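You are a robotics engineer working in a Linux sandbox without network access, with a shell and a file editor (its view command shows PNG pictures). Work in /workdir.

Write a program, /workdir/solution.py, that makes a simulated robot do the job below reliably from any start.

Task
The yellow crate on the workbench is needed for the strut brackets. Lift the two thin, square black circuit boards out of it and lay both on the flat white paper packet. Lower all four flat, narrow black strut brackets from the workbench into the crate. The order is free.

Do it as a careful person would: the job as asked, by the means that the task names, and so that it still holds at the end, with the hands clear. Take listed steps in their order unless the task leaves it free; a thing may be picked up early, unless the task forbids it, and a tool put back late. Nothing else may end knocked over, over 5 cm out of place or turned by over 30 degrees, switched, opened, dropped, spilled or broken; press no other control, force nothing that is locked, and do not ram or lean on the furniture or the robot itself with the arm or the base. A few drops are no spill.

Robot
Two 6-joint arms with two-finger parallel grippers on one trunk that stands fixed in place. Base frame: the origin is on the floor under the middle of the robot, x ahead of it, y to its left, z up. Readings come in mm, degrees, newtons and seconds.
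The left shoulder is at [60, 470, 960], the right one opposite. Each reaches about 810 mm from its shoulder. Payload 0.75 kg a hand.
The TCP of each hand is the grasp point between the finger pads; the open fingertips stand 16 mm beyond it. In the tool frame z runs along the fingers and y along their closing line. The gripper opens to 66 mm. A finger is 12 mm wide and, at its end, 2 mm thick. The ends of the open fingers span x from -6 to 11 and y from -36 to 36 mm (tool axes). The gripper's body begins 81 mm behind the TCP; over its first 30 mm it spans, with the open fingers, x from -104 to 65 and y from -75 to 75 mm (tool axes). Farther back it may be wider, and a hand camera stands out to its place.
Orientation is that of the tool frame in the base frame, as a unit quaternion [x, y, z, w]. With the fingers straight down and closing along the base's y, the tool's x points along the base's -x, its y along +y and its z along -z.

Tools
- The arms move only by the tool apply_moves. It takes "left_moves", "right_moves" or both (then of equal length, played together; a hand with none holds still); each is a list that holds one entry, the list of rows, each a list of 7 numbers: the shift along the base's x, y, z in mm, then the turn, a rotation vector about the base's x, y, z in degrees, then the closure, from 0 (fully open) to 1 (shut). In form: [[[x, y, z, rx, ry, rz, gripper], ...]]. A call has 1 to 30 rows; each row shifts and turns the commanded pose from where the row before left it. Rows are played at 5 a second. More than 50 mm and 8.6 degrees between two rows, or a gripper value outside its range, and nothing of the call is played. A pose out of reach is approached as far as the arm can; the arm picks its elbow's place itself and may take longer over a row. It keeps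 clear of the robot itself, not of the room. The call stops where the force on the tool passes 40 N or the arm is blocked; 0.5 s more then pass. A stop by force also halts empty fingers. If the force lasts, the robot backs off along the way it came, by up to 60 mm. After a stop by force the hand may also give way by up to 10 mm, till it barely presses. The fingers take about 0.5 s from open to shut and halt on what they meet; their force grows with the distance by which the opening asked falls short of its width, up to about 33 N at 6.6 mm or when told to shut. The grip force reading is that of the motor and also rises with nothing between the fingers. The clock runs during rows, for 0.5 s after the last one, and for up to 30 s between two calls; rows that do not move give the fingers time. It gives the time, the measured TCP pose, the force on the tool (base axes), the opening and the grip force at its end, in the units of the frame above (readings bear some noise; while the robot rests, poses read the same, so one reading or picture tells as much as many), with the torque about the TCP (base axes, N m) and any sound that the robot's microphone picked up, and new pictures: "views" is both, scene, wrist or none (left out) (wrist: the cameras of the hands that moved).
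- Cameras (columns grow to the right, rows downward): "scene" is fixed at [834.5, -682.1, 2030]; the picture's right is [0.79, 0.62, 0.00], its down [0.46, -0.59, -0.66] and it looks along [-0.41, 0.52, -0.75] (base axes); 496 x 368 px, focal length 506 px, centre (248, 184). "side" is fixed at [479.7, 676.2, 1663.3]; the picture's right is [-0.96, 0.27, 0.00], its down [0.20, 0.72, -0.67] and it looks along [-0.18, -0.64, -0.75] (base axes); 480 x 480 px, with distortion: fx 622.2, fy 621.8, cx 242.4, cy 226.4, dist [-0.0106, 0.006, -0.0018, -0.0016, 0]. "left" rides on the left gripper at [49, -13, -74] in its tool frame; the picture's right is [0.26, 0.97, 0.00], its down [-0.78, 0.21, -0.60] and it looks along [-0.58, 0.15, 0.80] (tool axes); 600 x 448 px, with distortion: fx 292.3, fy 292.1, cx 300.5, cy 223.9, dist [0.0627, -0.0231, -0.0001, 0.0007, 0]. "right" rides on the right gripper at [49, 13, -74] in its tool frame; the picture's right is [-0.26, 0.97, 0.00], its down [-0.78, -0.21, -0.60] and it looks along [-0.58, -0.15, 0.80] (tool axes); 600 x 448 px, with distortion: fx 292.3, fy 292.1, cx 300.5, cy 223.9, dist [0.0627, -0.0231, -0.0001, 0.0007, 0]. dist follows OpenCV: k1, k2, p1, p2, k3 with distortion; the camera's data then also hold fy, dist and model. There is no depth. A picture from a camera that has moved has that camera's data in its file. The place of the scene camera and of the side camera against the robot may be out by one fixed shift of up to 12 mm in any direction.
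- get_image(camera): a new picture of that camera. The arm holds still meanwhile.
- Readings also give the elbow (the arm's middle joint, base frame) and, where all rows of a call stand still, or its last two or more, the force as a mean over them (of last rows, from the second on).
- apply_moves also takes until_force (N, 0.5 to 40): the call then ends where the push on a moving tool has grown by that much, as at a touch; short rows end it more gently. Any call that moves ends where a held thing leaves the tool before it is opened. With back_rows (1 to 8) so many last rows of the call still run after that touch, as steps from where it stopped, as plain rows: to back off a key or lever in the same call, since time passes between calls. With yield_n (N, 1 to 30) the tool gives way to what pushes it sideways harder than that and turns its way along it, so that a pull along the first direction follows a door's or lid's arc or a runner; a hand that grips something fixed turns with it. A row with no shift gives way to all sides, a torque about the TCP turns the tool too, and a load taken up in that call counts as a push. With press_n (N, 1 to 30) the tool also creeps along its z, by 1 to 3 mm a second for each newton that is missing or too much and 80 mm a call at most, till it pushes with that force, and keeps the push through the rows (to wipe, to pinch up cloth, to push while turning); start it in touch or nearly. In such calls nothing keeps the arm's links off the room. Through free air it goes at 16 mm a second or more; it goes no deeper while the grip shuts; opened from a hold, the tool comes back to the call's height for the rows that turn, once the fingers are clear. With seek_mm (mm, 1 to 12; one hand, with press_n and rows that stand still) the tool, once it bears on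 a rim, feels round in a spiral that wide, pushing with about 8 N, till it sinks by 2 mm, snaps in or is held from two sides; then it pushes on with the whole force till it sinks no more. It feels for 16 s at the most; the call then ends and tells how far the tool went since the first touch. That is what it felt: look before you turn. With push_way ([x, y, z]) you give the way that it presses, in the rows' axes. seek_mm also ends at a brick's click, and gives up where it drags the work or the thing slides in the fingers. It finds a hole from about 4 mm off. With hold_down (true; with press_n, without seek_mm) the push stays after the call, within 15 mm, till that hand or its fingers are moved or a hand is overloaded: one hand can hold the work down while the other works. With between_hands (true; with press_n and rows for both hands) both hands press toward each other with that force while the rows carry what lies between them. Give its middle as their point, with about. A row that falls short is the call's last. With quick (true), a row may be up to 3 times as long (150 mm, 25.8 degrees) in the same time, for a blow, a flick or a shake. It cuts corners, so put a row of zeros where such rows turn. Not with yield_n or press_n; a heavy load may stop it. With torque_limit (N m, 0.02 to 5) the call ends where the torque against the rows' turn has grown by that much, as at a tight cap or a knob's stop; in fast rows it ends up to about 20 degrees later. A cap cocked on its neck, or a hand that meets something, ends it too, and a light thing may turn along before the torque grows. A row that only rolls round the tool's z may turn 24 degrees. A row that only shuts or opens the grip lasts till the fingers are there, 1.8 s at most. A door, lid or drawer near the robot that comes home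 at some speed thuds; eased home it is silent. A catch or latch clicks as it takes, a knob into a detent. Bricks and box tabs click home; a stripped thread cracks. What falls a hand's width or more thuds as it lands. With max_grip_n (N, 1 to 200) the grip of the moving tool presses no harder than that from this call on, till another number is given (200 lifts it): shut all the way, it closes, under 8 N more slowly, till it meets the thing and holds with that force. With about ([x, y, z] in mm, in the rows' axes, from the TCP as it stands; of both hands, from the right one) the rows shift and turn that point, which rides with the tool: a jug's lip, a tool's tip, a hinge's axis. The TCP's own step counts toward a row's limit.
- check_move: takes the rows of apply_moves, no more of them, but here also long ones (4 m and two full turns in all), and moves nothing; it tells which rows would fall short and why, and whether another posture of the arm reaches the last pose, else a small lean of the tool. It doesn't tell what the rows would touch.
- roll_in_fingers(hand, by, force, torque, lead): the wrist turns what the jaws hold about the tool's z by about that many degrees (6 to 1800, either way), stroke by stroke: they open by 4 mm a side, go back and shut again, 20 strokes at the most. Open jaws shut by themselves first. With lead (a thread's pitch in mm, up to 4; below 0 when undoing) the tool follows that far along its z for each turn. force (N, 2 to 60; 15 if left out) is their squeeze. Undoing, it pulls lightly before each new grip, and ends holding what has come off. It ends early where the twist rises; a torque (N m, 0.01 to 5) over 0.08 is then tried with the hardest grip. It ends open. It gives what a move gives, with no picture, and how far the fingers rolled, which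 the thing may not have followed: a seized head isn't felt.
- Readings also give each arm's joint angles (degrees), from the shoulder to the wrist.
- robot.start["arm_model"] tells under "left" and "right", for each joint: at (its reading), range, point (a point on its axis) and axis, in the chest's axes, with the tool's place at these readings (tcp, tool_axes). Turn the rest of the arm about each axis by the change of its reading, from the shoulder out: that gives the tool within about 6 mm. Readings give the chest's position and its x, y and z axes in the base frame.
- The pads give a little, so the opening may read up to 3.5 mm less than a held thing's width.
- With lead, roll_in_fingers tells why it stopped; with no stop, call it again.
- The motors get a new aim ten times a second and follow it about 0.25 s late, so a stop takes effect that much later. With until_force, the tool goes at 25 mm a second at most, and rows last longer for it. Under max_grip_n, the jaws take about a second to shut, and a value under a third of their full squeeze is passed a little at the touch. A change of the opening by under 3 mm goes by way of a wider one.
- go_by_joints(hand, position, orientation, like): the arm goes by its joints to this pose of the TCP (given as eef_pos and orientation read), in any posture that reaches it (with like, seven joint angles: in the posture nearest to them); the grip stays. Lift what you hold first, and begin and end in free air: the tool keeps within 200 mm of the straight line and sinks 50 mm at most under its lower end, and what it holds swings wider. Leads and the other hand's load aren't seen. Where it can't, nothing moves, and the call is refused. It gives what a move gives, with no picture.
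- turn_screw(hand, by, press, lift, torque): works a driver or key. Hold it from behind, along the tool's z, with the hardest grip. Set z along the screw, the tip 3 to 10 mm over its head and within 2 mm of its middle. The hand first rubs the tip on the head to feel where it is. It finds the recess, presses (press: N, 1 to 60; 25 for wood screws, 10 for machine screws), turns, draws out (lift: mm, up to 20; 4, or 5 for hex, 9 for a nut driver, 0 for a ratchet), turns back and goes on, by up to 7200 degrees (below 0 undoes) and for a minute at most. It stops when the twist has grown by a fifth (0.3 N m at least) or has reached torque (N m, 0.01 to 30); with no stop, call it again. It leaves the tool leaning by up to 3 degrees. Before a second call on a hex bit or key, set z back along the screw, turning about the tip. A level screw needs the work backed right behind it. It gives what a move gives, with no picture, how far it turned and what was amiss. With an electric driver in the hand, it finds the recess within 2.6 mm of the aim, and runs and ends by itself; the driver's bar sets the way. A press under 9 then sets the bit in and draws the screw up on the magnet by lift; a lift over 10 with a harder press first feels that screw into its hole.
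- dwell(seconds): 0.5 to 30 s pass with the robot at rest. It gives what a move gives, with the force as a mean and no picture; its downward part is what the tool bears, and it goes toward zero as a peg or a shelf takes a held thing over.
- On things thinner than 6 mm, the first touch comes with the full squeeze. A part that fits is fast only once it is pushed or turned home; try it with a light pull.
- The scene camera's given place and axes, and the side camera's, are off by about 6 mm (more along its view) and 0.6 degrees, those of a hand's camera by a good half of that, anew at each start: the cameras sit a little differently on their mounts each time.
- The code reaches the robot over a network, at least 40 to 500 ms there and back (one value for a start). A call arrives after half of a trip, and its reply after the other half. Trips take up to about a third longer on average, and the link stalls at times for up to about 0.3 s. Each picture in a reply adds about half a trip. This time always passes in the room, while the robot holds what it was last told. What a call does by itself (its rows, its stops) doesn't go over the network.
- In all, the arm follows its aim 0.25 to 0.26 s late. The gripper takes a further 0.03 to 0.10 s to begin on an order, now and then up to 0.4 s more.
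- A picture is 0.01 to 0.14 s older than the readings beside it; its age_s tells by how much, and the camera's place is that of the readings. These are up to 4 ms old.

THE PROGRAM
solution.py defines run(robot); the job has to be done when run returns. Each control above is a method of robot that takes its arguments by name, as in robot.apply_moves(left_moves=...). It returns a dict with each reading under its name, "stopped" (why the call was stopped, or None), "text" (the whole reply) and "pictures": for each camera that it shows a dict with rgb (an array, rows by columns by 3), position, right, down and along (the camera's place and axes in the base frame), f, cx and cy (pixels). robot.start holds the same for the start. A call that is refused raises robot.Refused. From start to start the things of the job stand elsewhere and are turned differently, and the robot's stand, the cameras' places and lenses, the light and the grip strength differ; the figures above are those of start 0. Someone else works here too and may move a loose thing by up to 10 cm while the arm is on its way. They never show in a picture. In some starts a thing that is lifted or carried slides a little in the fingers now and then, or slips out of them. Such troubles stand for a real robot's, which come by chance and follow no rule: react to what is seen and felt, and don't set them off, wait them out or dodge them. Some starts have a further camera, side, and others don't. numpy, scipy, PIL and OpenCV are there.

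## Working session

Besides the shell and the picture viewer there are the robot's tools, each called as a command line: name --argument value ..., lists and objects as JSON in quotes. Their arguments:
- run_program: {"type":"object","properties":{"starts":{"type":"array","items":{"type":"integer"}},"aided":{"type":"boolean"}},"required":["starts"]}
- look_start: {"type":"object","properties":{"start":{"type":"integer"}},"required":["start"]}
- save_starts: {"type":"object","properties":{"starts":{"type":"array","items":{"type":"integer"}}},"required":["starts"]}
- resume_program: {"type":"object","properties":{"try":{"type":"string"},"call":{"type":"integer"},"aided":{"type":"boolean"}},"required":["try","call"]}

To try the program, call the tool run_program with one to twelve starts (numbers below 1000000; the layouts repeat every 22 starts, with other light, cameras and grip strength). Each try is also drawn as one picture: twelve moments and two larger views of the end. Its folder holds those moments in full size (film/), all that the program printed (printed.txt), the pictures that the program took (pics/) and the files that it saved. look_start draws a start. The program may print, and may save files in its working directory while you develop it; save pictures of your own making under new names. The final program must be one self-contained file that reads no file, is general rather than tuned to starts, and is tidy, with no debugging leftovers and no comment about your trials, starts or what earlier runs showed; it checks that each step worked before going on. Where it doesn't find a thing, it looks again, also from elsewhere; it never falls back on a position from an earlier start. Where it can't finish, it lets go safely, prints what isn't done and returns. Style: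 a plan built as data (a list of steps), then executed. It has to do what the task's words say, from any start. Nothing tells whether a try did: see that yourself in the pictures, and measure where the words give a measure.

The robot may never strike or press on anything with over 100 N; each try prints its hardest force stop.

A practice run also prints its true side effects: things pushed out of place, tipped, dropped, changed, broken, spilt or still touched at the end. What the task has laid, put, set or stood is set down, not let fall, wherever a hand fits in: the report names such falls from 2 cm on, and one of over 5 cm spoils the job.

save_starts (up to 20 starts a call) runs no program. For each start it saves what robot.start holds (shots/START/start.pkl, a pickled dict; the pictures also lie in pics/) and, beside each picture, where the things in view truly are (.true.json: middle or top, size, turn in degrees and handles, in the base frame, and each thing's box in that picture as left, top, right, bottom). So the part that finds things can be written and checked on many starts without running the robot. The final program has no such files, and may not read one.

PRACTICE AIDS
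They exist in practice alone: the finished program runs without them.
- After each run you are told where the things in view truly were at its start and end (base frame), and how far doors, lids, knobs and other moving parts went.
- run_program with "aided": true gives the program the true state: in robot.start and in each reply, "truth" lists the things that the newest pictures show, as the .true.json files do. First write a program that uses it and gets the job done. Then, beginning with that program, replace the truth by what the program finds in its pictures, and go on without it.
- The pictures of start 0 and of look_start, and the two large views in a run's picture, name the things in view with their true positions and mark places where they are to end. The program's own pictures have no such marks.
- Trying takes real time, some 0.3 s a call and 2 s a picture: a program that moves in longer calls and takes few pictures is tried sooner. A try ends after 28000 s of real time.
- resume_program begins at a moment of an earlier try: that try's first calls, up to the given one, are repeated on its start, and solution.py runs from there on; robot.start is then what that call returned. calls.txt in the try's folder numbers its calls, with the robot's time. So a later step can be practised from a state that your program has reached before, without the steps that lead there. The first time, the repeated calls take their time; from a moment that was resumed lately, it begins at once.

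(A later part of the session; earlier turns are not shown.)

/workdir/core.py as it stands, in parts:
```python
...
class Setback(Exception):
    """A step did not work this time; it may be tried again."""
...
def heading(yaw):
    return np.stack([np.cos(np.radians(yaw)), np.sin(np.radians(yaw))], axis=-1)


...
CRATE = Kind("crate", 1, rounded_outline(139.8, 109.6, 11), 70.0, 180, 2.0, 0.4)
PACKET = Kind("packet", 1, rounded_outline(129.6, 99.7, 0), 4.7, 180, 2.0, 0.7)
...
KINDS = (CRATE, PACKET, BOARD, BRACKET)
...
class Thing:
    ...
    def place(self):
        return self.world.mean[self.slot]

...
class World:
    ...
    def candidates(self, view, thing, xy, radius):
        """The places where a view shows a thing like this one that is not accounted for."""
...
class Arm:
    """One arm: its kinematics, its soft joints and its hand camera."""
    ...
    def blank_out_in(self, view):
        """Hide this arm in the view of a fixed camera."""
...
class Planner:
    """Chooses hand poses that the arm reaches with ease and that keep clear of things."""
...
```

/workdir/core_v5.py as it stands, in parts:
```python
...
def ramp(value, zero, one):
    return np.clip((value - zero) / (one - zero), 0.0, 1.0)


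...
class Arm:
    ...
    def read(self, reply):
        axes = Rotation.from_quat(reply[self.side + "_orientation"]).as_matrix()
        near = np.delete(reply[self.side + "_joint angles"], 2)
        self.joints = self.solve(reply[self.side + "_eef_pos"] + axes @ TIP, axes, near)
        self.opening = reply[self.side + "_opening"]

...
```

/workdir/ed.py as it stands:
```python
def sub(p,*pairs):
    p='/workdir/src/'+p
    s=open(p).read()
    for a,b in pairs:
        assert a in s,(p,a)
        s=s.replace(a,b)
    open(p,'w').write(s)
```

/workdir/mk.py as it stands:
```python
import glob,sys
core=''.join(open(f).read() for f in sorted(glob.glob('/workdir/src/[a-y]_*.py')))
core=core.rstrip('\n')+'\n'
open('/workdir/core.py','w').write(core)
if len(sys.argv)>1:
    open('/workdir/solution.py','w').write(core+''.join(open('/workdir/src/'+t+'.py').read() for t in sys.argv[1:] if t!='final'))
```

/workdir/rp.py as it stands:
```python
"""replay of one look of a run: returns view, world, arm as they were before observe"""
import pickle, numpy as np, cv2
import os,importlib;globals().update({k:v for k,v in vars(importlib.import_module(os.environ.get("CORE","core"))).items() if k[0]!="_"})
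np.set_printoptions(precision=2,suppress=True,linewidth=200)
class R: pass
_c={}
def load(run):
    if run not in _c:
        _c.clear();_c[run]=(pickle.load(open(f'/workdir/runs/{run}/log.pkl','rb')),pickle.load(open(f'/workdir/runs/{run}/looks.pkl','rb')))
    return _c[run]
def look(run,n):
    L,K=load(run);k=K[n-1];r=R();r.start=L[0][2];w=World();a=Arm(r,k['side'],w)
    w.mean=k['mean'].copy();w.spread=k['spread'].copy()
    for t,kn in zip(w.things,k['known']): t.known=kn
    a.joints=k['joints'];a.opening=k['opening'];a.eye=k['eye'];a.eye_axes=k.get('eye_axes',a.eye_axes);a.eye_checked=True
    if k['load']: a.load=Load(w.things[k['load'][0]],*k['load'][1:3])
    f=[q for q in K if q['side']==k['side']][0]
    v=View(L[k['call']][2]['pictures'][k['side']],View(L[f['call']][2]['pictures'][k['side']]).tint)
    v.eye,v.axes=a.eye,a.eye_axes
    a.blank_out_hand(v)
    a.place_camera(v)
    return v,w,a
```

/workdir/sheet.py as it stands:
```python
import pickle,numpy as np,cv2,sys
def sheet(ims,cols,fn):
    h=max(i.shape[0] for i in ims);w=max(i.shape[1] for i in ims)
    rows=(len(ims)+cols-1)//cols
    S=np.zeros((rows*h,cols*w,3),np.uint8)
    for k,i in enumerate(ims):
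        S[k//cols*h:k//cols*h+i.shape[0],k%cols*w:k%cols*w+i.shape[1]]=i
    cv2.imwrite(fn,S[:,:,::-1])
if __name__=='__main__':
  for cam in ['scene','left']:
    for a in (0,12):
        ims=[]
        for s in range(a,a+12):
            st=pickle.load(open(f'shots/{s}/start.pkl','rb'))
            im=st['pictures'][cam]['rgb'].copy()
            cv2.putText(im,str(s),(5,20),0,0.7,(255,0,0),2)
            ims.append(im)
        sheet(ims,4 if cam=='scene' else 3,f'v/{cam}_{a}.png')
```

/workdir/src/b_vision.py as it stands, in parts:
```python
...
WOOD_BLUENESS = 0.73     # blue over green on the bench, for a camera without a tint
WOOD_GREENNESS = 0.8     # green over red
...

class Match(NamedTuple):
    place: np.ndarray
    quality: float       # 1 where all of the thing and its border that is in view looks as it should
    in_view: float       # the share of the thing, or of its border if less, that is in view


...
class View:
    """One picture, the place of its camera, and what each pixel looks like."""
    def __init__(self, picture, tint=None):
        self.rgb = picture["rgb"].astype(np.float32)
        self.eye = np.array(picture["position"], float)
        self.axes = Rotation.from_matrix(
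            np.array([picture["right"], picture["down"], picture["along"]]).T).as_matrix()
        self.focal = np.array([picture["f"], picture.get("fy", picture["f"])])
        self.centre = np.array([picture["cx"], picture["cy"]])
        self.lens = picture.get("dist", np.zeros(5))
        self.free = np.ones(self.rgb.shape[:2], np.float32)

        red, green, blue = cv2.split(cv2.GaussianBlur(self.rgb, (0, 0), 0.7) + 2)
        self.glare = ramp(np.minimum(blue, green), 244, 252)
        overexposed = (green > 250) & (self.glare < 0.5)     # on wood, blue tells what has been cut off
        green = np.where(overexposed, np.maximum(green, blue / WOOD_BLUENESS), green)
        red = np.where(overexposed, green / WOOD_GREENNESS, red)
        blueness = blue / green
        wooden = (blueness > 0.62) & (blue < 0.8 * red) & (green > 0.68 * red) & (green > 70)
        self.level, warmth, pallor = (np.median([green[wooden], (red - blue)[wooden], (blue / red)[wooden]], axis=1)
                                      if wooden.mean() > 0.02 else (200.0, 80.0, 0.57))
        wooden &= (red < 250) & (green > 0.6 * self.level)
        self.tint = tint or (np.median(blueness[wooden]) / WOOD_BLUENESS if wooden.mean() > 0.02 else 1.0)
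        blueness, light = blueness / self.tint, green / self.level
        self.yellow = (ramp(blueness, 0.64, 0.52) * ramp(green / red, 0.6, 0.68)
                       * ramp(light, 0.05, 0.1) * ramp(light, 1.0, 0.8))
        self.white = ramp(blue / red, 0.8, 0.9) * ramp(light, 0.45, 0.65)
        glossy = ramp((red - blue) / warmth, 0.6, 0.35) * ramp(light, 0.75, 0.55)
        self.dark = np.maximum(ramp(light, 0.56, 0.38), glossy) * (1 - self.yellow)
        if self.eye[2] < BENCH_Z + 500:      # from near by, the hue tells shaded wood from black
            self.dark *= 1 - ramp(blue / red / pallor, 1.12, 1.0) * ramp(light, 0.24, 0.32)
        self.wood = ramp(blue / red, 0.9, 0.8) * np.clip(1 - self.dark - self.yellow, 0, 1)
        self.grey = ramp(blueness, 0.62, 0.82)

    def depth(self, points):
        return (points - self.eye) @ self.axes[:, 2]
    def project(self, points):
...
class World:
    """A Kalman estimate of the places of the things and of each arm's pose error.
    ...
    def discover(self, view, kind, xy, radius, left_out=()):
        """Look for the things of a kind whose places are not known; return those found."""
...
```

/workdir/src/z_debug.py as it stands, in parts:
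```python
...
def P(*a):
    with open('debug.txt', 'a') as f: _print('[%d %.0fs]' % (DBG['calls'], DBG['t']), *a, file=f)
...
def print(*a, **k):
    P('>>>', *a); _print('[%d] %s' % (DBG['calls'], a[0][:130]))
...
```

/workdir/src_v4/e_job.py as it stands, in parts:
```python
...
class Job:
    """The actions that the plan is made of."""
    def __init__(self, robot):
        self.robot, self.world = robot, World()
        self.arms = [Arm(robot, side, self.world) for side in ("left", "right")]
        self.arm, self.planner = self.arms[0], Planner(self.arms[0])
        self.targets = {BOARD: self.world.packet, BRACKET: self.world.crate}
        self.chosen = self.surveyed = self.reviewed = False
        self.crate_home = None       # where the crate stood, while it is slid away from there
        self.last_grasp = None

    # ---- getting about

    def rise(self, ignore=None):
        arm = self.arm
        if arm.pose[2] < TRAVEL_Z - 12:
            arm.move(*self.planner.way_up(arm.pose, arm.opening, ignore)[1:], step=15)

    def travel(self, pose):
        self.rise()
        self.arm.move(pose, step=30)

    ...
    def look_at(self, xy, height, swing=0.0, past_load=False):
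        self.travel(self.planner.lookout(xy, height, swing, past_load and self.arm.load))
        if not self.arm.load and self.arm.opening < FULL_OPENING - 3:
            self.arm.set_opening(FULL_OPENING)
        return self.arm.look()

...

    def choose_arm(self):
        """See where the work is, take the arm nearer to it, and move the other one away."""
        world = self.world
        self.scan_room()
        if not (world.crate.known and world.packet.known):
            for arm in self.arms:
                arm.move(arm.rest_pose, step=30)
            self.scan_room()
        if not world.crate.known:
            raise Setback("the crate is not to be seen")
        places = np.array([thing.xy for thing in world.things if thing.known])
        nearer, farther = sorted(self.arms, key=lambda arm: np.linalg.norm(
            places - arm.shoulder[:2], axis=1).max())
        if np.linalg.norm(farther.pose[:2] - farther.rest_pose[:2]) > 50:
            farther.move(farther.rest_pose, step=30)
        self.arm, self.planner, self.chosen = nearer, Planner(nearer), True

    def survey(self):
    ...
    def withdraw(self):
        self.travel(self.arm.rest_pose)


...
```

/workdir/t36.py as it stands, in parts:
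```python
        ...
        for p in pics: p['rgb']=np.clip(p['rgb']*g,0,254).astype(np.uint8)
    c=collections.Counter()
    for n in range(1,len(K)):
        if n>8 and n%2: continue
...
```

```bash
cd /workdir && R="032_start69 032_start70 032_start72 032_start79 032_start62 032_start78"
(for t in 190 235; do python3 t36.py $t $R; done) > v/a.txt 2>&1 &
(for t in 70 55; do python3 t36.py $t 032_start79 029_start49 031_start66 032_start73 031_start61; done; python3 t36.py 0 032_start79 029_start49 031_start66 032_start73 031_start61) > v/b.txt 2>&1; wait; cat v/a.txt; echo; cat v/b.txt
```

```text
start69 tint 1.00 level 276 {}; start70 tint 1.00 level 281 {}; start72 tint 1.01 level 255 {}; start79 tint 1.07 level 248 {}; start62 tint 1.00 level 261 {}; start78 tint 1.01 level 255 {}; 
TOTAL 190.0 {'find bo': 12, 'find br': 53, 'find cr': 6, 'find pa': 13, 'see bo': 133, 'see br': 209, 'see cr': 66, 'see pa': 36}
start69 tint 1.00 level 288 {'LOST cr': 5, 'LOST br': 9, 'LOST bo': 5}; start70 tint 1.00 level 289 {'LOST cr': 7, 'LOST br': 12, 'LOST bo': 4, 'LOST pa': 1}; start72 tint 1.00 level 296 {'OFF pa': 1, 'LOST cr': 1}; start79 tint 1.00 level 300 {}; start62 tint 1.00 level 290 {'LOST cr': 7, 'LOST br': 10, 'LOST bo': 1}; start78 tint 1.00 level 298 {'LOST br': 5, 'LOST cr': 2, 'LOST bo': 1}; 
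TOTAL 235.0 {'LOST bo': 11, 'LOST br': 36, 'LOST cr': 22, 'LOST pa': 1, 'OFF pa': 1, 'find bo': 8, 'find br': 49, 'find cr': 4, 'find pa': 6, 'see bo': 105, 'see br': 136, 'see cr': 44, 'see pa': 31}

start79 tint 1.10 level 93 {}; start49 tint 0.97 level 103 {}; start66 tint 1.01 level 108 {}; start73 tint 1.03 level 98 {'OFF bo': 1}; start61 tint 0.93 level 106 {}; 
TOTAL 70.0 {'OFF bo': 1, 'find bo': 10, 'find br': 51, 'find cr': 5, 'find pa': 11, 'see bo': 94, 'see br': 164, 'see cr': 56, 'see pa': 23}
start79 tint 1.10 level 75 {}; start49 tint 0.97 level 82 {}; start66 tint 1.01 level 86 {}; start73 tint 1.03 level 78 {'OFF bo': 1}; start61 tint 0.93 level 84 {}; 
TOTAL 55.0 {'OFF bo': 1, 'find bo': 10, 'find br': 51, 'find cr': 5, 'find pa': 11, 'see bo': 94, 'see br': 164, 'see cr': 56, 'see pa': 23}
start79 tint 1.09 level 165 {}; start49 tint 0.97 level 141 {}; start66 tint 1.00 level 172 {}; start73 tint 1.03 level 160 {'OFF bo': 1}; start61 tint 0.93 level 158 {}; 
TOTAL 0.0 {'OFF bo': 1, 'find bo': 10, 'find br': 51, 'find cr': 5, 'find pa': 11, 'see bo': 94, 'see br': 164, 'see cr': 56, 'see pa': 23}
```

```bash
cd /workdir && cat > t37.py <<'EOF'
"""fixed cameras over all logged starts: python3 t37.py gain"""
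from rp import *
import sys,collections
D=pickle.load(open('tips.pkl','rb'));g=float(sys.argv[1]);bad=[];n=0;lv=[]
for s,d in D.items():
    if g!=1 and s%3: continue
    L,K=load(d['run']);r=R();r.start=L[0][2]
    if len(K)<7: continue
    ref=K[6]['mean'][:24].reshape(8,3)
    for cam in ('scene','side'):
        if cam not in r.start['pictures']: continue
        p=dict(r.start['pictures'][cam]);p['rgb']=np.clip(p['rgb']*g,0,254).astype(np.uint8)
        w=World();arms=[Arm(r,sd,w) for sd in ('left','right')];v=View(p);lv.append(int(v.level))
        for a in arms: a.blank_out_in(v)
        w.discover(v,CRATE,np.array([450.,0.]),600)
        for kind in KINDS[1:] if w.crate.known else (): w.discover(v,kind,w.crate.xy,420 if kind is PACKET else 320)
        st=''.join('-' if not t.known else 'k' if min(np.linalg.norm(t.xy-ref[j,:2]) for j,q in enumerate(w.things) if q.kind is t.kind)<30 else 'X' for t in w.things)
        n+=1
        if 'X' in st or st[:2]!='kk': bad.append('%d%s:%s'%(s,cam[:2],st))
print(g,n,'level',min(lv),max(lv),len(bad),' '.join(bad))
EOF
(CORE=core_v5 python3 t37.py 1; CORE=core_v5 python3 t37.py 1.4) > v/a.txt 2>&1 &
(python3 t37.py 1; python3 t37.py 1.4) > v/b.txt 2>&1; wait; cat v/a.txt; echo; cat v/b.txt
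```

```text
Still running in the background as job /tmp/bash_jobs.1000/364f6e719ed1 (pid 9371).
```

```bash
cat /tmp/bash_jobs.1000/364f6e719ed1/stdout
```

```text
1.0 130 level 154 243 24 3sc:k---kkkk 7sc:XXX-XkXk 8sc:XkX-kkk- 8si:Xk--kkk- 10si:k---kkkk 15si:Xk--kkkk 25si:k---kk-- 28sc:Xk--kkk- 28si:Xk--kkk- 41sc:k-kk---- 49sc:Xk--kkk- 51sc:XXX-kXX- 52sc:XkXX---- 52si:Xk--kkkk 59sc:Xk--XkXk 60si:kk--Xkkk 62sc:k---kkkk 69sc:-------- 71sc:-------- 71si:k---kkk- 74sc:Xkk-kkkk 74si:Xk--kkkk 75si:kk--kkkX 77si:k---kkk-
1.4 44 level 200 255 24 3sc:k------- 6si:k---kkk- 9sc:k------- 9si:k---k--- 12sc:k-kk---- 15si:Xk--kkk- 18si:k-kk---- 48sc:k------- 48si:k-kkkkkk 51sc:X-X----- 51si:k------- 54sc:k------- 57sc:k------- 57si:k------- 60sc:k-kk---- 60si:k---kkk- 63sc:k------- 63si:k---kkk- 69sc:-------- 72si:k------- 75sc:k------- 75si:k------- 78sc:k------- 78si:k-------

1.0 130 level 154 275 24 3sc:k---kkkk 7sc:XXX-XkXk 8sc:XkX-kkk- 8si:Xk--kkk- 10si:k---kkkk 15si:Xk--kkkk 25si:k---kk-- 28sc:Xk--kkk- 28si:Xk--kkk- 49sc:Xk--kkk- 51sc:XXX-kXX- 52sc:XkXX---- 52si:Xk--kkkk 59sc:Xk--XkXk 60si:kk--Xkkk 62sc:k---kkkk 69sc:-------- 71sc:-------- 71si:k---kkk- 74sc:Xkk-kkkk 74si:Xk--kkkk 75si:k---kkkX 76sc:k------- 77si:k---kkkk
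1.4 44 level 225 324 7 3sc:k---kkkk 9sc:k---k--- 15si:Xk--kkkk 51sc:XXX-kkX- 60si:kk--kXkk 69sc:-------- 75sc:k---kk--
```

```bash
cd /workdir && cat > t38.py <<'EOF'
from rp import *
from sheet import sheet
import sys
D=pickle.load(open('tips.pkl','rb'));ims=[]
for s,cam in ((76,'scene'),(75,'side'),(69,'scene'),(62,'scene')):
    L,K=load(D[s]['run']);r=R();r.start=L[0][2];ref=K[6]['mean'][:24].reshape(8,3)
    v=View(r.start['pictures'][cam]);w=World()
    for sd in ('left','right'): Arm(r,sd,w).blank_out_in(v)
    c=v.project(np.r_[ref[1,:2],905]);o=v.project(np.r_[ref[1,:2]+[0,-120],900])
    print(s,cam,v.level,v.tint,v.rgb[int(c[1])-2:int(c[1])+3,int(c[0])-2:int(c[0])+3].mean((0,1)),v.rgb[int(o[1])-2:int(o[1])+3,int(o[0])-2:int(o[0])+3].mean((0,1)))
    x,y=int(c[0]),int(c[1]);sl=np.s_[max(y-110,0):max(y-110,0)+180,max(x-120,0):max(x-120,0)+220]
    ims+=[cv2.resize(a[sl].astype(np.uint8),(440,360)) for a in (v.rgb,np.dstack([v.white,v.wood,v.dark])*255*(0.4+0.6*v.free[...,None]))]
sheet(ims,4,'v/s.png')
EOF
python3 t38.py
```

```text
76 scene 186.06056 1.2273918 [254.4  250.76 239.44] [253.48 202.   131.44]
75 side 221.30516 1.0219773 [245.68 252.32 248.24] [248.52 219.84 164.52]
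69 scene 196.85214 1.0234177 [232.48 243.68 254.88] [250.36 211.   159.96]
62 scene 191.83475 0.9403292 [226.36 228.6  227.92] [246.56 193.84 128.8 ]
```

View /workdir/v/s.png

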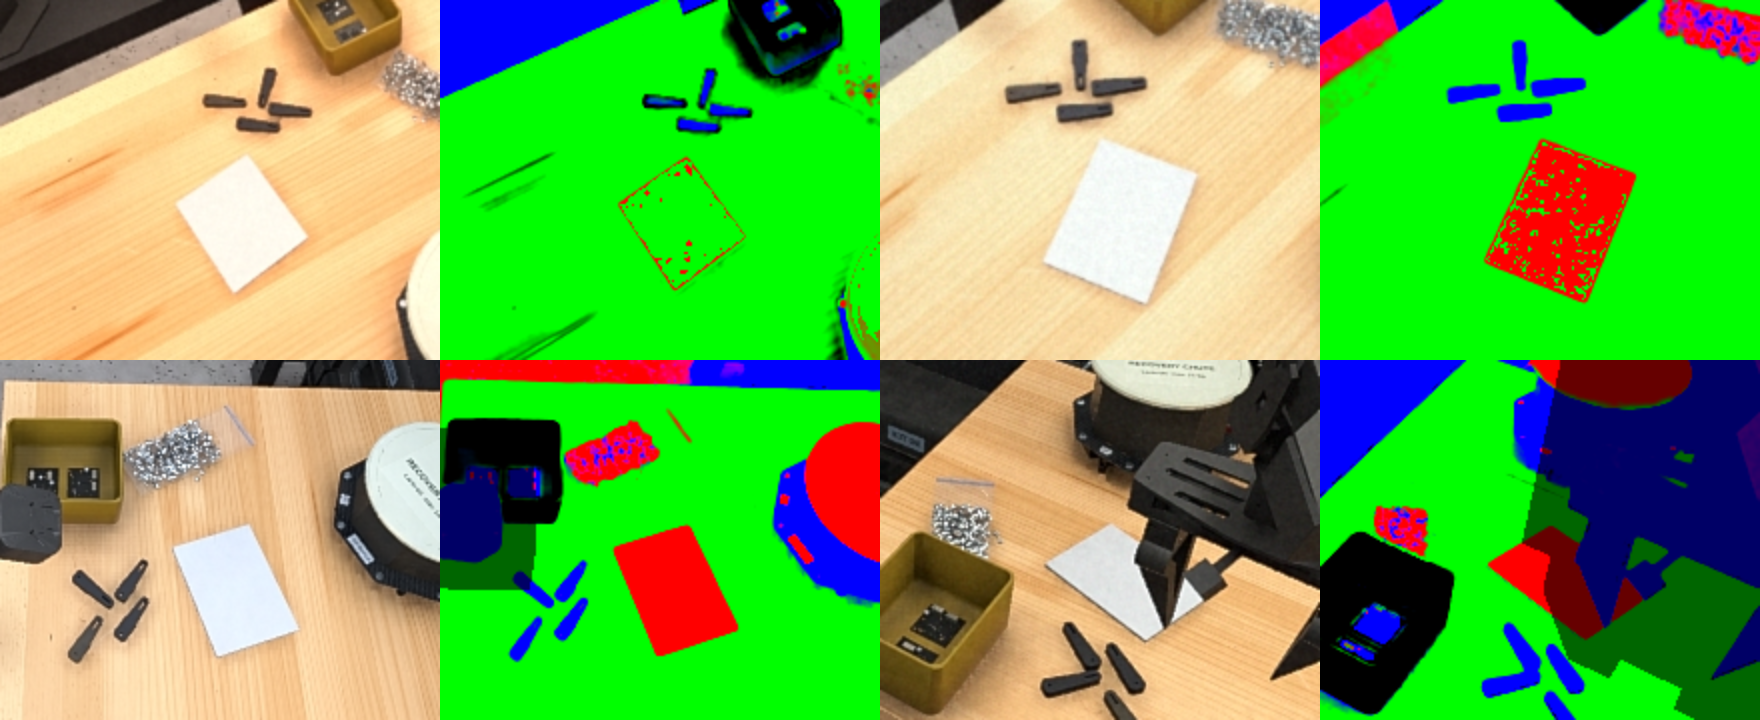

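```bash
cd /workdir && python3 - <<'EOF'
s=open('src/b_vision.py').read()
a=s.index('        self.free = np.ones(self.rgb.shape[:2], np.float32)');b=s.index('        blueness, light = blueness / self.tint')
s=s[:a]+'''        self.free = np.ones(self.rgb.shape[:2], np.float32)

        red, green, blue = channels_of(self.rgb)
        blueness = blue / green
        wooden = (blueness > 0.62) & (blueness < 0.86) & (blue < 0.8 * red) & (green > 0.68 * red) & (green > 70)
        self.level = typical(green, wooden, 200.0)
        self.tint = tint or typical(blueness / WOOD_BLUENESS, wooden & (green < 250) & (green > 0.6 * self.level), 1.0)
        warmth, pallor = typical(red - blue, wooden, 80.0), typical(blue / red, wooden, 0.57)
'''+s[b:]
s=s.replace('''        self.grey = ramp(blueness, 0.62, 0.82)
''','''        self.grey = ramp(blueness, 0.62, 0.82)
        self.glare = ramp(np.minimum(blue, green), 244, 252)
''')
s=s.replace('''class Match(NamedTuple):''','''def typical(layer, where, otherwise):
    return np.median(layer[where]) if where.mean() > 0.02 else otherwise


def channels_of(rgb):
    """Red, green and blue. Where wood is overexposed, its blue tells what the others would be."""
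    red, green, blue = cv2.split(cv2.GaussianBlur(rgb, (0, 0), 0.7) + 2)
    wood_blue = typical(blue, (blue > 0.62 * green) & (blue < 0.88 * red) & (green > 200), 0.0)
    overexposed = (green > 250) & (blue < min(1.3 * wood_blue, 248))
    green = np.where(overexposed, np.maximum(green, blue / WOOD_BLUENESS), green)
    return np.where(overexposed, green / WOOD_GREENNESS, red), green, blue


class Match(NamedTuple):''')
open('src/b_vision.py','w').write(s)
EOF
python3 mk.py; sed -n 1,75p src/b_vision.py
cat > t39.py <<'EOF'
from rp import *
import core_v5
D=pickle.load(open('tips.pkl','rb'));out=[]
for s,d in D.items():
    L,K=load(d['run']);P=dict(L[0][2]['pictures']);P={k:P[k] for k in ('scene','side') if k in P};P['hand']=d['pics'][0][0]
    for c,p in P.items():
        a,b=core_v5.View(p),View(p)
        if abs(a.tint-b.tint)>0.02 or not 0.9<b.tint<1.11 or abs(a.level-b.level)>8: out.append('%d%s %.2f>%.2f %d>%d'%(s,c[:2],a.tint,b.tint,a.level,b.level))
print('; '.join(out))
EOF
python3 t39.py
```

```text
# ------------------------------------------------------------------------------------ vision

# Colour weights that are higher on a thing than on what surrounds it.
DARKER, GREYER, YELLOWER, BLUER = (-0.5, -0.5, 0), (-0.5, -0.5, 1), (0, 1, -1.6), (-1, 0, 1)
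WOOD_BLUENESS = 0.73     # blue over green on the bench, for a camera without a tint
WOOD_GREENNESS = 0.8     # green over red
MOUNT_SPREAD = np.array([6, 6, 6, 0.5, 0.5, 0.5])     # how far a hand camera may be shifted and turned


def sample_at(image, pixels):
    return map_coordinates(image, [pixels[..., 1], pixels[..., 0]], order=1)


def typical(layer, where, otherwise):
    return np.median(layer[where]) if where.mean() > 0.02 else otherwise


def channels_of(rgb):
    """Red, green and blue. Where wood is overexposed, its blue tells what the others would be."""
    red, green, blue = cv2.split(cv2.GaussianBlur(rgb, (0, 0), 0.7) + 2)
    wood_blue = typical(blue, (blue > 0.62 * green) & (blue < 0.88 * red) & (green > 200), 0.0)
    overexposed = (green > 250) & (blue < min(1.3 * wood_blue, 248))
    green = np.where(overexposed, np.maximum(green, blue / WOOD_BLUENESS), green)
    return np.where(overexposed, green / WOOD_GREENNESS, red), green, blue


class Match(NamedTuple):
    place: np.ndarray
    quality: float       # 1 where all of the thing and its border that is in view looks as it should
    in_view: float       # the share of the thing, or of its border if less, that is in view


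class Outline(NamedTuple):
    points: np.ndarray   # points of a thing's silhouette, in its own frame, whose edges were found
    pixels: np.ndarray
    normals: np.ndarray
    expected: int        # how many points were in view


class View:
    """One picture, the place of its camera, and what each pixel looks like."""

    def __init__(self, picture, tint=None):
        self.rgb = picture["rgb"].astype(np.float32)
        self.eye = np.array(picture["position"], float)
        self.axes = Rotation.from_matrix(
            np.array([picture["right"], picture["down"], picture["along"]]).T).as_matrix()
        self.focal = np.array([picture["f"], picture.get("fy", picture["f"])])
        self.centre = np.array([picture["cx"], picture["cy"]])
        self.lens = picture.get("dist", np.zeros(5))
        self.free = np.ones(self.rgb.shape[:2], np.float32)

        red, green, blue = channels_of(self.rgb)
        blueness = blue / green
        wooden = (blueness > 0.62) & (blueness < 0.86) & (blue < 0.8 * red) & (green > 0.68 * red) & (green > 70)
        self.level = typical(green, wooden, 200.0)
        self.tint = tint or typical(blueness / WOOD_BLUENESS, wooden & (green < 250) & (green > 0.6 * self.level), 1.0)
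        warmth, pallor = typical(red - blue, wooden, 80.0), typical(blue / red, wooden, 0.57)
        blueness, light = blueness / self.tint, green / self.level
        self.yellow = (ramp(blueness, 0.64, 0.52) * ramp(green / red, 0.6, 0.68)
                       * ramp(light, 0.05, 0.1) * ramp(light, 1.0, 0.8))
        self.white = ramp(blue / red, 0.8, 0.9) * ramp(light, 0.45, 0.65)
        glossy = ramp((red - blue) / warmth, 0.6, 0.35) * ramp(light, 0.75, 0.55)
        self.dark = np.maximum(ramp(light, 0.56, 0.38), glossy) * (1 - self.yellow)
        if self.eye[2] < BENCH_Z + 500:      # from near by, the hue tells shaded wood from black
            self.dark *= 1 - ramp(blue / red / pallor, 1.12, 1.0) * ramp(light, 0.24, 0.32)
        self.wood = ramp(blue / red, 0.9, 0.8) * np.clip(1 - self.dark - self.yellow, 0, 1)
        self.grey = ramp(blueness, 0.62, 0.82)
        self.glare = ramp(np.minimum(blue, green), 244, 252)

    def depth(self, points):
        return (points - self.eye) @ self.axes[:, 2]

    def project(self, points):
3sc 0.98>1.01 224>224; 12sc 0.99>1.03 210>211; 13sc 0.97>1.00 199>199; 14sc 0.96>1.00 211>211; 17si 1.00>1.04 227>228; 22sc 0.95>0.98 210>210; 23si 0.93>0.95 197>197; 25sc 0.98>1.00 210>210; 26sc 0.97>1.00 206>207; 29si 1.05>1.08 229>231; 41sc 1.00>1.05 244>275; 48ha 0.96>0.98 197>197; 52ha 0.95>0.98 206>206; 57ha 1.15>0.98 154>297; 70si 1.00>1.03 236>238; 71sc 1.20>0.92 165>215; 71si 1.05>0.99 228>232; 74si 0.99>1.02 207>207; 75sc 1.00>1.04 238>240; 76sc 1.23>0.93 184>208; 77si 1.04>1.04 234>249; 78si 1.01>1.04 227>228
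```

```bash
cd /workdir && R="032_start69 032_start70 032_start72 032_start79 032_start62 032_start78"
(for t in 0 170 190 215 235; do python3 t36.py $t $R | tail -1; done; python3 t36.py 0 032_start57 | tail -1; python3 t36.py 0 032_start75 029_start53 029_start46 032_start71 | tail -1;  CORE=core_v5 python3 t36.py 0 032_start75 029_start53 029_start46 032_start71 | tail -1) > v/a.txt 2>&1 &
(python3 t37.py 1; python3 t37.py 1.4) > v/b.txt 2>&1; wait; cat v/a.txt; echo; cat v/b.txt
```

```text
Still running in the background as job /tmp/bash_jobs.1000/7d765719b8d0 (pid 9603).
```

```bash
cat /tmp/bash_jobs.1000/7d765719b8d0/stdout
```

```text
TOTAL 0.0 {'find bo': 12, 'find br': 59, 'find cr': 6, 'find pa': 13, 'see bo': 133, 'see br': 207, 'see cr': 66, 'see pa': 35}
TOTAL 170.0 {'find bo': 12, 'find br': 57, 'find cr': 6, 'find pa': 13, 'see bo': 133, 'see br': 208, 'see cr': 66, 'see pa': 35}
TOTAL 190.0 {'find bo': 12, 'find br': 53, 'find cr': 6, 'find pa': 13, 'see bo': 133, 'see br': 209, 'see cr': 66, 'see pa': 36}
TOTAL 215.0 {'LOST br': 5, 'LOST cr': 3, 'find bo': 12, 'find br': 53, 'find cr': 6, 'find pa': 12, 'see bo': 131, 'see br': 198, 'see cr': 63, 'see pa': 34}
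TOTAL 235.0 {'LOST bo': 3, 'LOST br': 24, 'LOST cr': 19, 'LOST pa': 1, 'OFF pa': 1, 'find bo': 10, 'find br': 51, 'find cr': 5, 'find pa': 6, 'see bo': 117, 'see br': 150, 'see cr': 46, 'see pa': 31}
TOTAL 0.0 {'OFF br': 1, 'find bo': 2, 'find br': 9, 'find cr': 1, 'find pa': 2, 'see bo': 20, 'see br': 46, 'see cr': 10, 'see pa': 9}
TOTAL 0.0 {'find bo': 8, 'find br': 40, 'find cr': 4, 'find pa': 8, 'see bo': 74, 'see br': 127, 'see cr': 40, 'see pa': 12}
TOTAL 0.0 {'find bo': 8, 'find br': 40, 'find cr': 4, 'find pa': 8, 'see bo': 74, 'see br': 127, 'see cr': 40, 'see pa': 12}

1.0 130 level 154 275 23 3sc:k---kkkk 7sc:XXX-XkXk 8sc:XkX-kkk- 8si:Xk--kkk- 10si:k---kkkk 15si:Xk--kkkk 25si:k---kk-- 28sc:Xk--kkk- 28si:Xk--kkk- 49sc:Xk--kkk- 51sc:XXX-kXX- 52sc:XkXX---- 52si:Xk--kkkk 59sc:Xk--XkXk 60si:kk--Xkkk 62sc:k---kkkk 69sc:-------- 71sc:-------- 71si:k---kkk- 74sc:Xkk-kkkk 74si:Xk--kkkk 75si:kk--kkkX 77si:k---kkkk
1.4 44 level 200 311 7 3sc:k---kkkk 9sc:k---k--- 15si:Xk--kkkk 51sc:XXX-kkX- 60si:kk--kXkk 69sc:-------- 75sc:k-------
```

```bash
cd /workdir && cat > t40.py <<'EOF'
from rp import *
import core
D=pickle.load(open('tips.pkl','rb'));out=[]
last=[None];_s=core.View.search
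def s2(self,*a,**k):
    r=_s(self,*a,**k);last[0]=r;return r
core.View.search=s2
for s,d in D.items():
    L,K=load(d['run']);r=R();r.start=L[0][2];w=World();arms=[Arm(r,sd,w) for sd in ('left','right')]
    for n,k,rep in L[1:K[0]['call']]:
        if n=='apply_moves':
            for a in arms: a.read(rep)
        else:
            cam=k['camera'];v=View(rep['pictures'][cam]);w=World()
            for a in arms: a.blank_out_in(v)
            w.candidates(v,w.crate,np.array([450.,0.]),600);m=last[0][0]
            out.append((m.quality,m.in_view,'%d%s %.2f/%.2f (%d,%d)'%(s,cam[:2],m.quality,m.in_view,*m.place[:2])))
print(len(out),'; '.join(o[2] for o in sorted(out) if o[0]<0.65 or o[1]<0.65))
EOF
python3 t40.py; grep -h -B1 -A8 -m1 "" runs/032_start69/debug.txt runs/032_start71/debug.txt | cut -c1-120
```

```text
130 71sc 0.26/0.73 (375,-6); 69sc 0.75/0.44 (385,-27); 26sc 0.83/0.52 (375,-59); 57sc 0.86/0.56 (379,5); 10sc 0.86/0.64 (400,-10); 0si 0.87/0.64 (286,184); 5si 0.90/0.65 (385,-12)
[1 0s]   discovered crate 0 [375. -26.   0.]
[1 0s]   discovered packet 1 [ 583. -152.  -70.]
[1 0s]   discovered bracket 4 [ 462.  -191.  -127.5]
[1 0s]   discovered bracket 5 [ 419.  -160.   142.5]
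[1 0s]   discovered bracket 6 [ 463.  -148.  -127.5]
[3 9s]   move 1 [ 415.2 -156.3 1070.    19.2    1.9    0. ] off [ 0.3  1.  -7.8 -0.5 -1.  -0.3] lead [ 0.2 -1.   0.2]
[4 9s]   discovered packet 1 [ 591.7 -161.1  -70. ]
[4 9s]   discovered bracket 4 [ 473.7 -194.1 -127.5]
[4 9s]   discovered bracket 5 [ 420.7 -215.1  232.5]
--
[1 0s]   discovered crate 0 [396.  -9.   0.]
[1 0s]   discovered bracket 4 [ 475.  -133.  -127.5]
[1 0s]   discovered bracket 5 [ 475.  -175.  -127.5]
[1 0s]   discovered bracket 6 [ 432.  -145.   142.5]
[2 0s]   discovered packet 1 [ 554. -221.  -80.]
[3 9s]   move 1 [ 417.1 -153.4 1070.    19.1    3.2    0. ] off [ 0.9  0.6 -7.7 -0.  -0.9 -0.3] lead [ 0.1 -0.9  0.3]
[4 9s]   discovered packet 1 [ 558.  -225.2  -80. ]
[4 9s]   discovered bracket 5 [ 468.  -182.2 -127.5]
[4 9s]   discovered bracket 4 [ 470.  -138.2 -127.5]
```

```bash
cd /workdir && cat > t38.py <<'EOF'
from rp import *
from sheet import sheet
import sys
D=pickle.load(open('tips.pkl','rb'));ims=[]
for s,cam in ((71,'scene'),(76,'scene')):
    L,K=load(D[s]['run']);r=R();r.start=L[0][2];ref=K[6]['mean'][:24].reshape(8,3)
    v=View(r.start['pictures'][cam]);w=World()
    for sd in ('left','right'): Arm(r,sd,w).blank_out_in(v)
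    c=v.project(np.r_[ref[0,:2],935])
    x,y=int(c[0]),int(c[1]);sl=np.s_[max(y-60,0):max(y-60,0)+120,max(x-70,0):max(x-70,0)+140]
    print(s,v.level,v.tint)
    print(v.rgb[y-24:y+25:8,x-24:x+25:8].astype(int).reshape(7,-1))
    ims+=[cv2.resize(a[sl].astype(np.uint8),(560,480)) for a in (v.rgb,np.dstack([v.yellow,v.wood,v.dark])*255*(0.4+0.6*v.free[...,None]))]
sheet(ims,2,'v/s.png')
EOF
python3 t38.py
```

```text
71 215.66531 0.92414796
[[141  96  22  87  57   6 115  76  13 135  90  18 139  93  19 141  93  18 181 129  53]
 [121  81  17 108  77  36  89  58   8 106  71  12 120  79  14 126  84  16 117  77  15]
 [124  86  28 112  80  34 141  98  36 150 104  39 146 104  46 111  74  16  91  56   1]
 [151  99  22 186 135  55 134 111  87 184 135  58 154 114  62 142  98  34 173 119  35]
 [144  90  22 147  93  19 153  97  21 156 100  21 191 140  63 166 121  57 152  98  36]
 [162 107  64 114  67  17 128  79  18 144  88  18 145  91  17 147  88  20 204 142  90]
 [222 150  89 199 132  79 179 119  73 134  84  41 118  70  17 130  78  24 223 156  97]]
76 208.8631 0.9345593
[[ 86  58  19 139  97  19 136  98  22 111  76  16  95  65  10 255 221 152 255 237 174]
 [109  75  14 113  79  20 104  72  13 127  94  42 111  80  30 126  87  19 254 198 132]
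 [165 113  33 122  88  41 121  90  50  68  56  46 135  96  36 105  70   9 138  93  19]
 [183 130  82 146 104  36  84  65  48  84  71  60 168 124  57 140 101  40 103  70  14]
 [200 140  85 146  94  30 180 131  55 124 107  89  83  70  60 203 154  72 152 103  26]
 [236 165 105 188 131  82 193 145  64 191 141  63 149  99  24 124  82  20 103  64  19]
 [251 184 121 208 147  94 155  99  44 141  91  25 117  71  20 182 129  86 199 154 120]]
```

View /workdir/v/s.png

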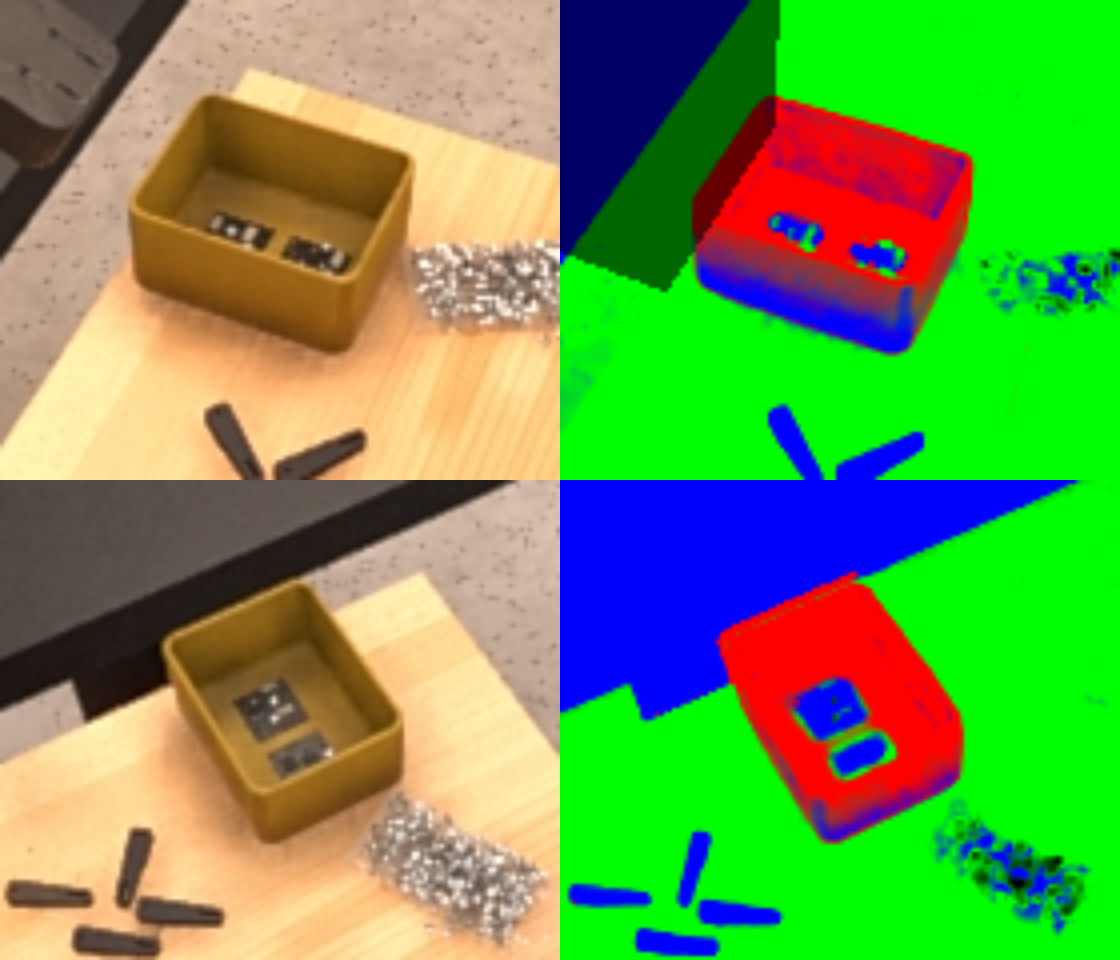

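```bash
cd /workdir && cp core.py core_v6.py && python3 - <<'EOF'
from ed import sub
sub('b_vision.py',('''        self.yellow = (ramp(blueness, 0.64, 0.52) * ramp(green / red, 0.6, 0.68)
                       * ramp(light, 0.05, 0.1) * ramp(light, 1.0, 0.8))
        self.white = ramp(blue / red, 0.8, 0.9) * ramp(light, 0.45, 0.65)
''','''        greenness = green / red / min(self.tint, 1.0) + 0.1 * ramp(blueness, 0.45, 0.3)
        paleness = blue / red / min(pallor / 0.57, 1.0)
        self.yellow = (ramp(blueness, 0.64, 0.52) * ramp(greenness, 0.6, 0.68)
                       * ramp(light, 0.05, 0.1) * ramp(light, 1.0, 0.8))
        self.white = ramp(paleness, 0.8, 0.9) * ramp(light, 0.45, 0.65)
'''),('''self.wood = ramp(blue / red, 0.9, 0.8)''','''self.wood = ramp(paleness, 0.9, 0.8)'''))
s=open('t36.py').read()
s=s.replace("    c=collections.Counter()\n","    if 'CAST' in os.environ:\n        for p in pics: p['rgb']=np.clip(p['rgb']*np.array(eval(os.environ['CAST'])),0,254).astype(np.uint8)\n    c=collections.Counter()\n")
open('t36.py','w').write(s)
EOF
python3 mk.py
W="032_start62 032_start71 031_start61 029_start50 029_start48"; C="032_start79 029_start54 032_start73 029_start47"
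f(){ python3 t36.py 0 $W | tail -1;  CAST=1.07,1,0.93 python3 t36.py 0 $W | tail -2; CAST=1.1,1,1 python3 t36.py 0 $W | tail -2; CAST=0.93,1,1.07 python3 t36.py 0 $C | tail -2;  python3 t36.py 0 $C | tail -1; }
(export CORE=core_v6; f) > v/a.txt 2>&1 &
f > v/b.txt 2>&1; wait; cat v/a.txt; echo; cat v/b.txt
```

```text
TOTAL 0.0 {'LOST bo': 1, 'OFF bo': 1, 'OFF br': 1, 'find bo': 10, 'find br': 51, 'find cr': 5, 'find pa': 10, 'see bo': 132, 'see br': 214, 'see cr': 53, 'see pa': 41}
start62 tint 0.88 level 177 {'LOST pa': 3, 'LOST bo': 4}; start71 tint 0.88 level 207 {'LOST pa': 3}; start61 tint 0.88 level 163 {}; start50 tint 0.89 level 167 {}; start48 tint 0.91 level 204 {'OFF bo': 3, 'LOST bo': 1}; 
TOTAL 0.0 {'LOST bo': 5, 'LOST pa': 6, 'OFF bo': 3, 'find bo': 10, 'find br': 52, 'find cr': 5, 'find pa': 2, 'see bo': 114, 'see br': 213, 'see cr': 54, 'see pa': 30}
start62 tint 0.95 level 177 {}; start71 tint 0.93 level 201 {}; start61 tint 0.93 level 158 {}; start50 tint 0.97 level 167 {}; start48 tint 0.98 level 202 {'OFF bo': 2, 'LOST bo': 1}; 
TOTAL 0.0 {'LOST bo': 1, 'OFF bo': 2, 'find bo': 10, 'find br': 53, 'find cr': 5, 'find pa': 8, 'see bo': 136, 'see br': 214, 'see cr': 53, 'see pa': 40}
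start79 tint 1.12 level 160 {'LOST br': 1}; start54 tint 1.13 level 190 {}; start73 tint 1.09 level 161 {'OFF bo': 1}; start47 tint 1.08 level 166 {}; 
TOTAL 0.0 {'LOST br': 1, 'OFF bo': 1, 'find bo': 8, 'find br': 34, 'find cr': 4, 'find pa': 7, 'see bo': 78, 'see br': 133, 'see cr': 45, 'see pa': 16}
TOTAL 0.0 {'OFF bo': 1, 'find bo': 8, 'find br': 40, 'find cr': 4, 'find pa': 8, 'see bo': 78, 'see br': 137, 'see cr': 45, 'see pa': 16}

TOTAL 0.0 {'LOST bo': 1, 'OFF bo': 1, 'OFF br': 1, 'find bo': 10, 'find br': 51, 'find cr': 5, 'find pa': 11, 'see bo': 132, 'see br': 214, 'see cr': 53, 'see pa': 41}
start62 tint 0.88 level 177 {}; start71 tint 0.88 level 207 {}; start61 tint 0.88 level 163 {}; start50 tint 0.89 level 167 {}; start48 tint 0.91 level 204 {'OFF bo': 2, 'LOST bo': 1}; 
TOTAL 0.0 {'LOST bo': 1, 'OFF bo': 2, 'find bo': 10, 'find br': 52, 'find cr': 5, 'find pa': 9, 'see bo': 134, 'see br': 213, 'see cr': 54, 'see pa': 41}
start62 tint 0.95 level 177 {}; start71 tint 0.93 level 201 {}; start61 tint 0.93 level 158 {}; start50 tint 0.97 level 167 {}; start48 tint 0.98 level 202 {'OFF bo': 2, 'LOST bo': 1}; 
TOTAL 0.0 {'LOST bo': 1, 'OFF bo': 2, 'find bo': 10, 'find br': 53, 'find cr': 5, 'find pa': 10, 'see bo': 133, 'see br': 214, 'see cr': 53, 'see pa': 41}
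start79 tint 1.12 level 160 {'LOST br': 1}; start54 tint 1.13 level 190 {}; start73 tint 1.09 level 161 {'OFF bo': 1}; start47 tint 1.08 level 166 {}; 
TOTAL 0.0 {'LOST br': 1, 'OFF bo': 1, 'find bo': 8, 'find br': 34, 'find cr': 4, 'find pa': 7, 'see bo': 78, 'see br': 133, 'see cr': 45, 'see pa': 16}
TOTAL 0.0 {'OFF bo': 1, 'find bo': 8, 'find br': 40, 'find cr': 4, 'find pa': 8, 'see bo': 78, 'see br': 137, 'see cr': 45, 'see pa': 16}
```

```bash
cd /workdir && python3 - <<'EOF'
from ed import sub
sub('e_job.py',('''        self.arm, self.planner = self.arms[0], Planner(self.arms[0])
''','''        self.use(self.arms[0])
'''),
('''    # ---- getting about

''','''    def use(self, arm):
        self.arm, self.planner = arm, Planner(arm)

    # ---- getting about

'''),
('''    def choose_arm(self):''','''    def look_for_crate(self):
        """Search the bench with each hand camera in turn: before the robot, then before the arm."""
        for inward in (50, 0):
            for arm in self.arms:
                if not self.world.crate.known:
                    self.use(arm)
                    shoulder = arm.shoulder[:2]
                    self.look_at(shoulder + 480 * heading(-inward * np.sign(shoulder[1])), 240)
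                    self.withdraw()
        if not self.world.crate.known:
            raise Setback("the crate is not to be seen")

    def choose_arm(self):'''),
('''        if not world.crate.known:
            raise Setback("the crate is not to be seen")
        places''','''        self.look_for_crate()
        places'''),
('''        self.arm, self.planner, self.chosen = nearer, Planner(nearer), True
''','''        self.use(nearer)
        self.chosen = True
'''))
open('src/z_blind.py','w').write('''

Job.scan_room = lambda self: None
''')
EOF
python3 mk.py z_debug z_blind; python3 t40.py
```

```text
130 69sc 0.75/0.44 (385,-27); 26sc 0.83/0.52 (375,-59); 57sc 0.86/0.56 (379,5); 10sc 0.86/0.64 (400,-10); 0si 0.87/0.64 (286,184); 5si 0.90/0.65 (385,-12)
```

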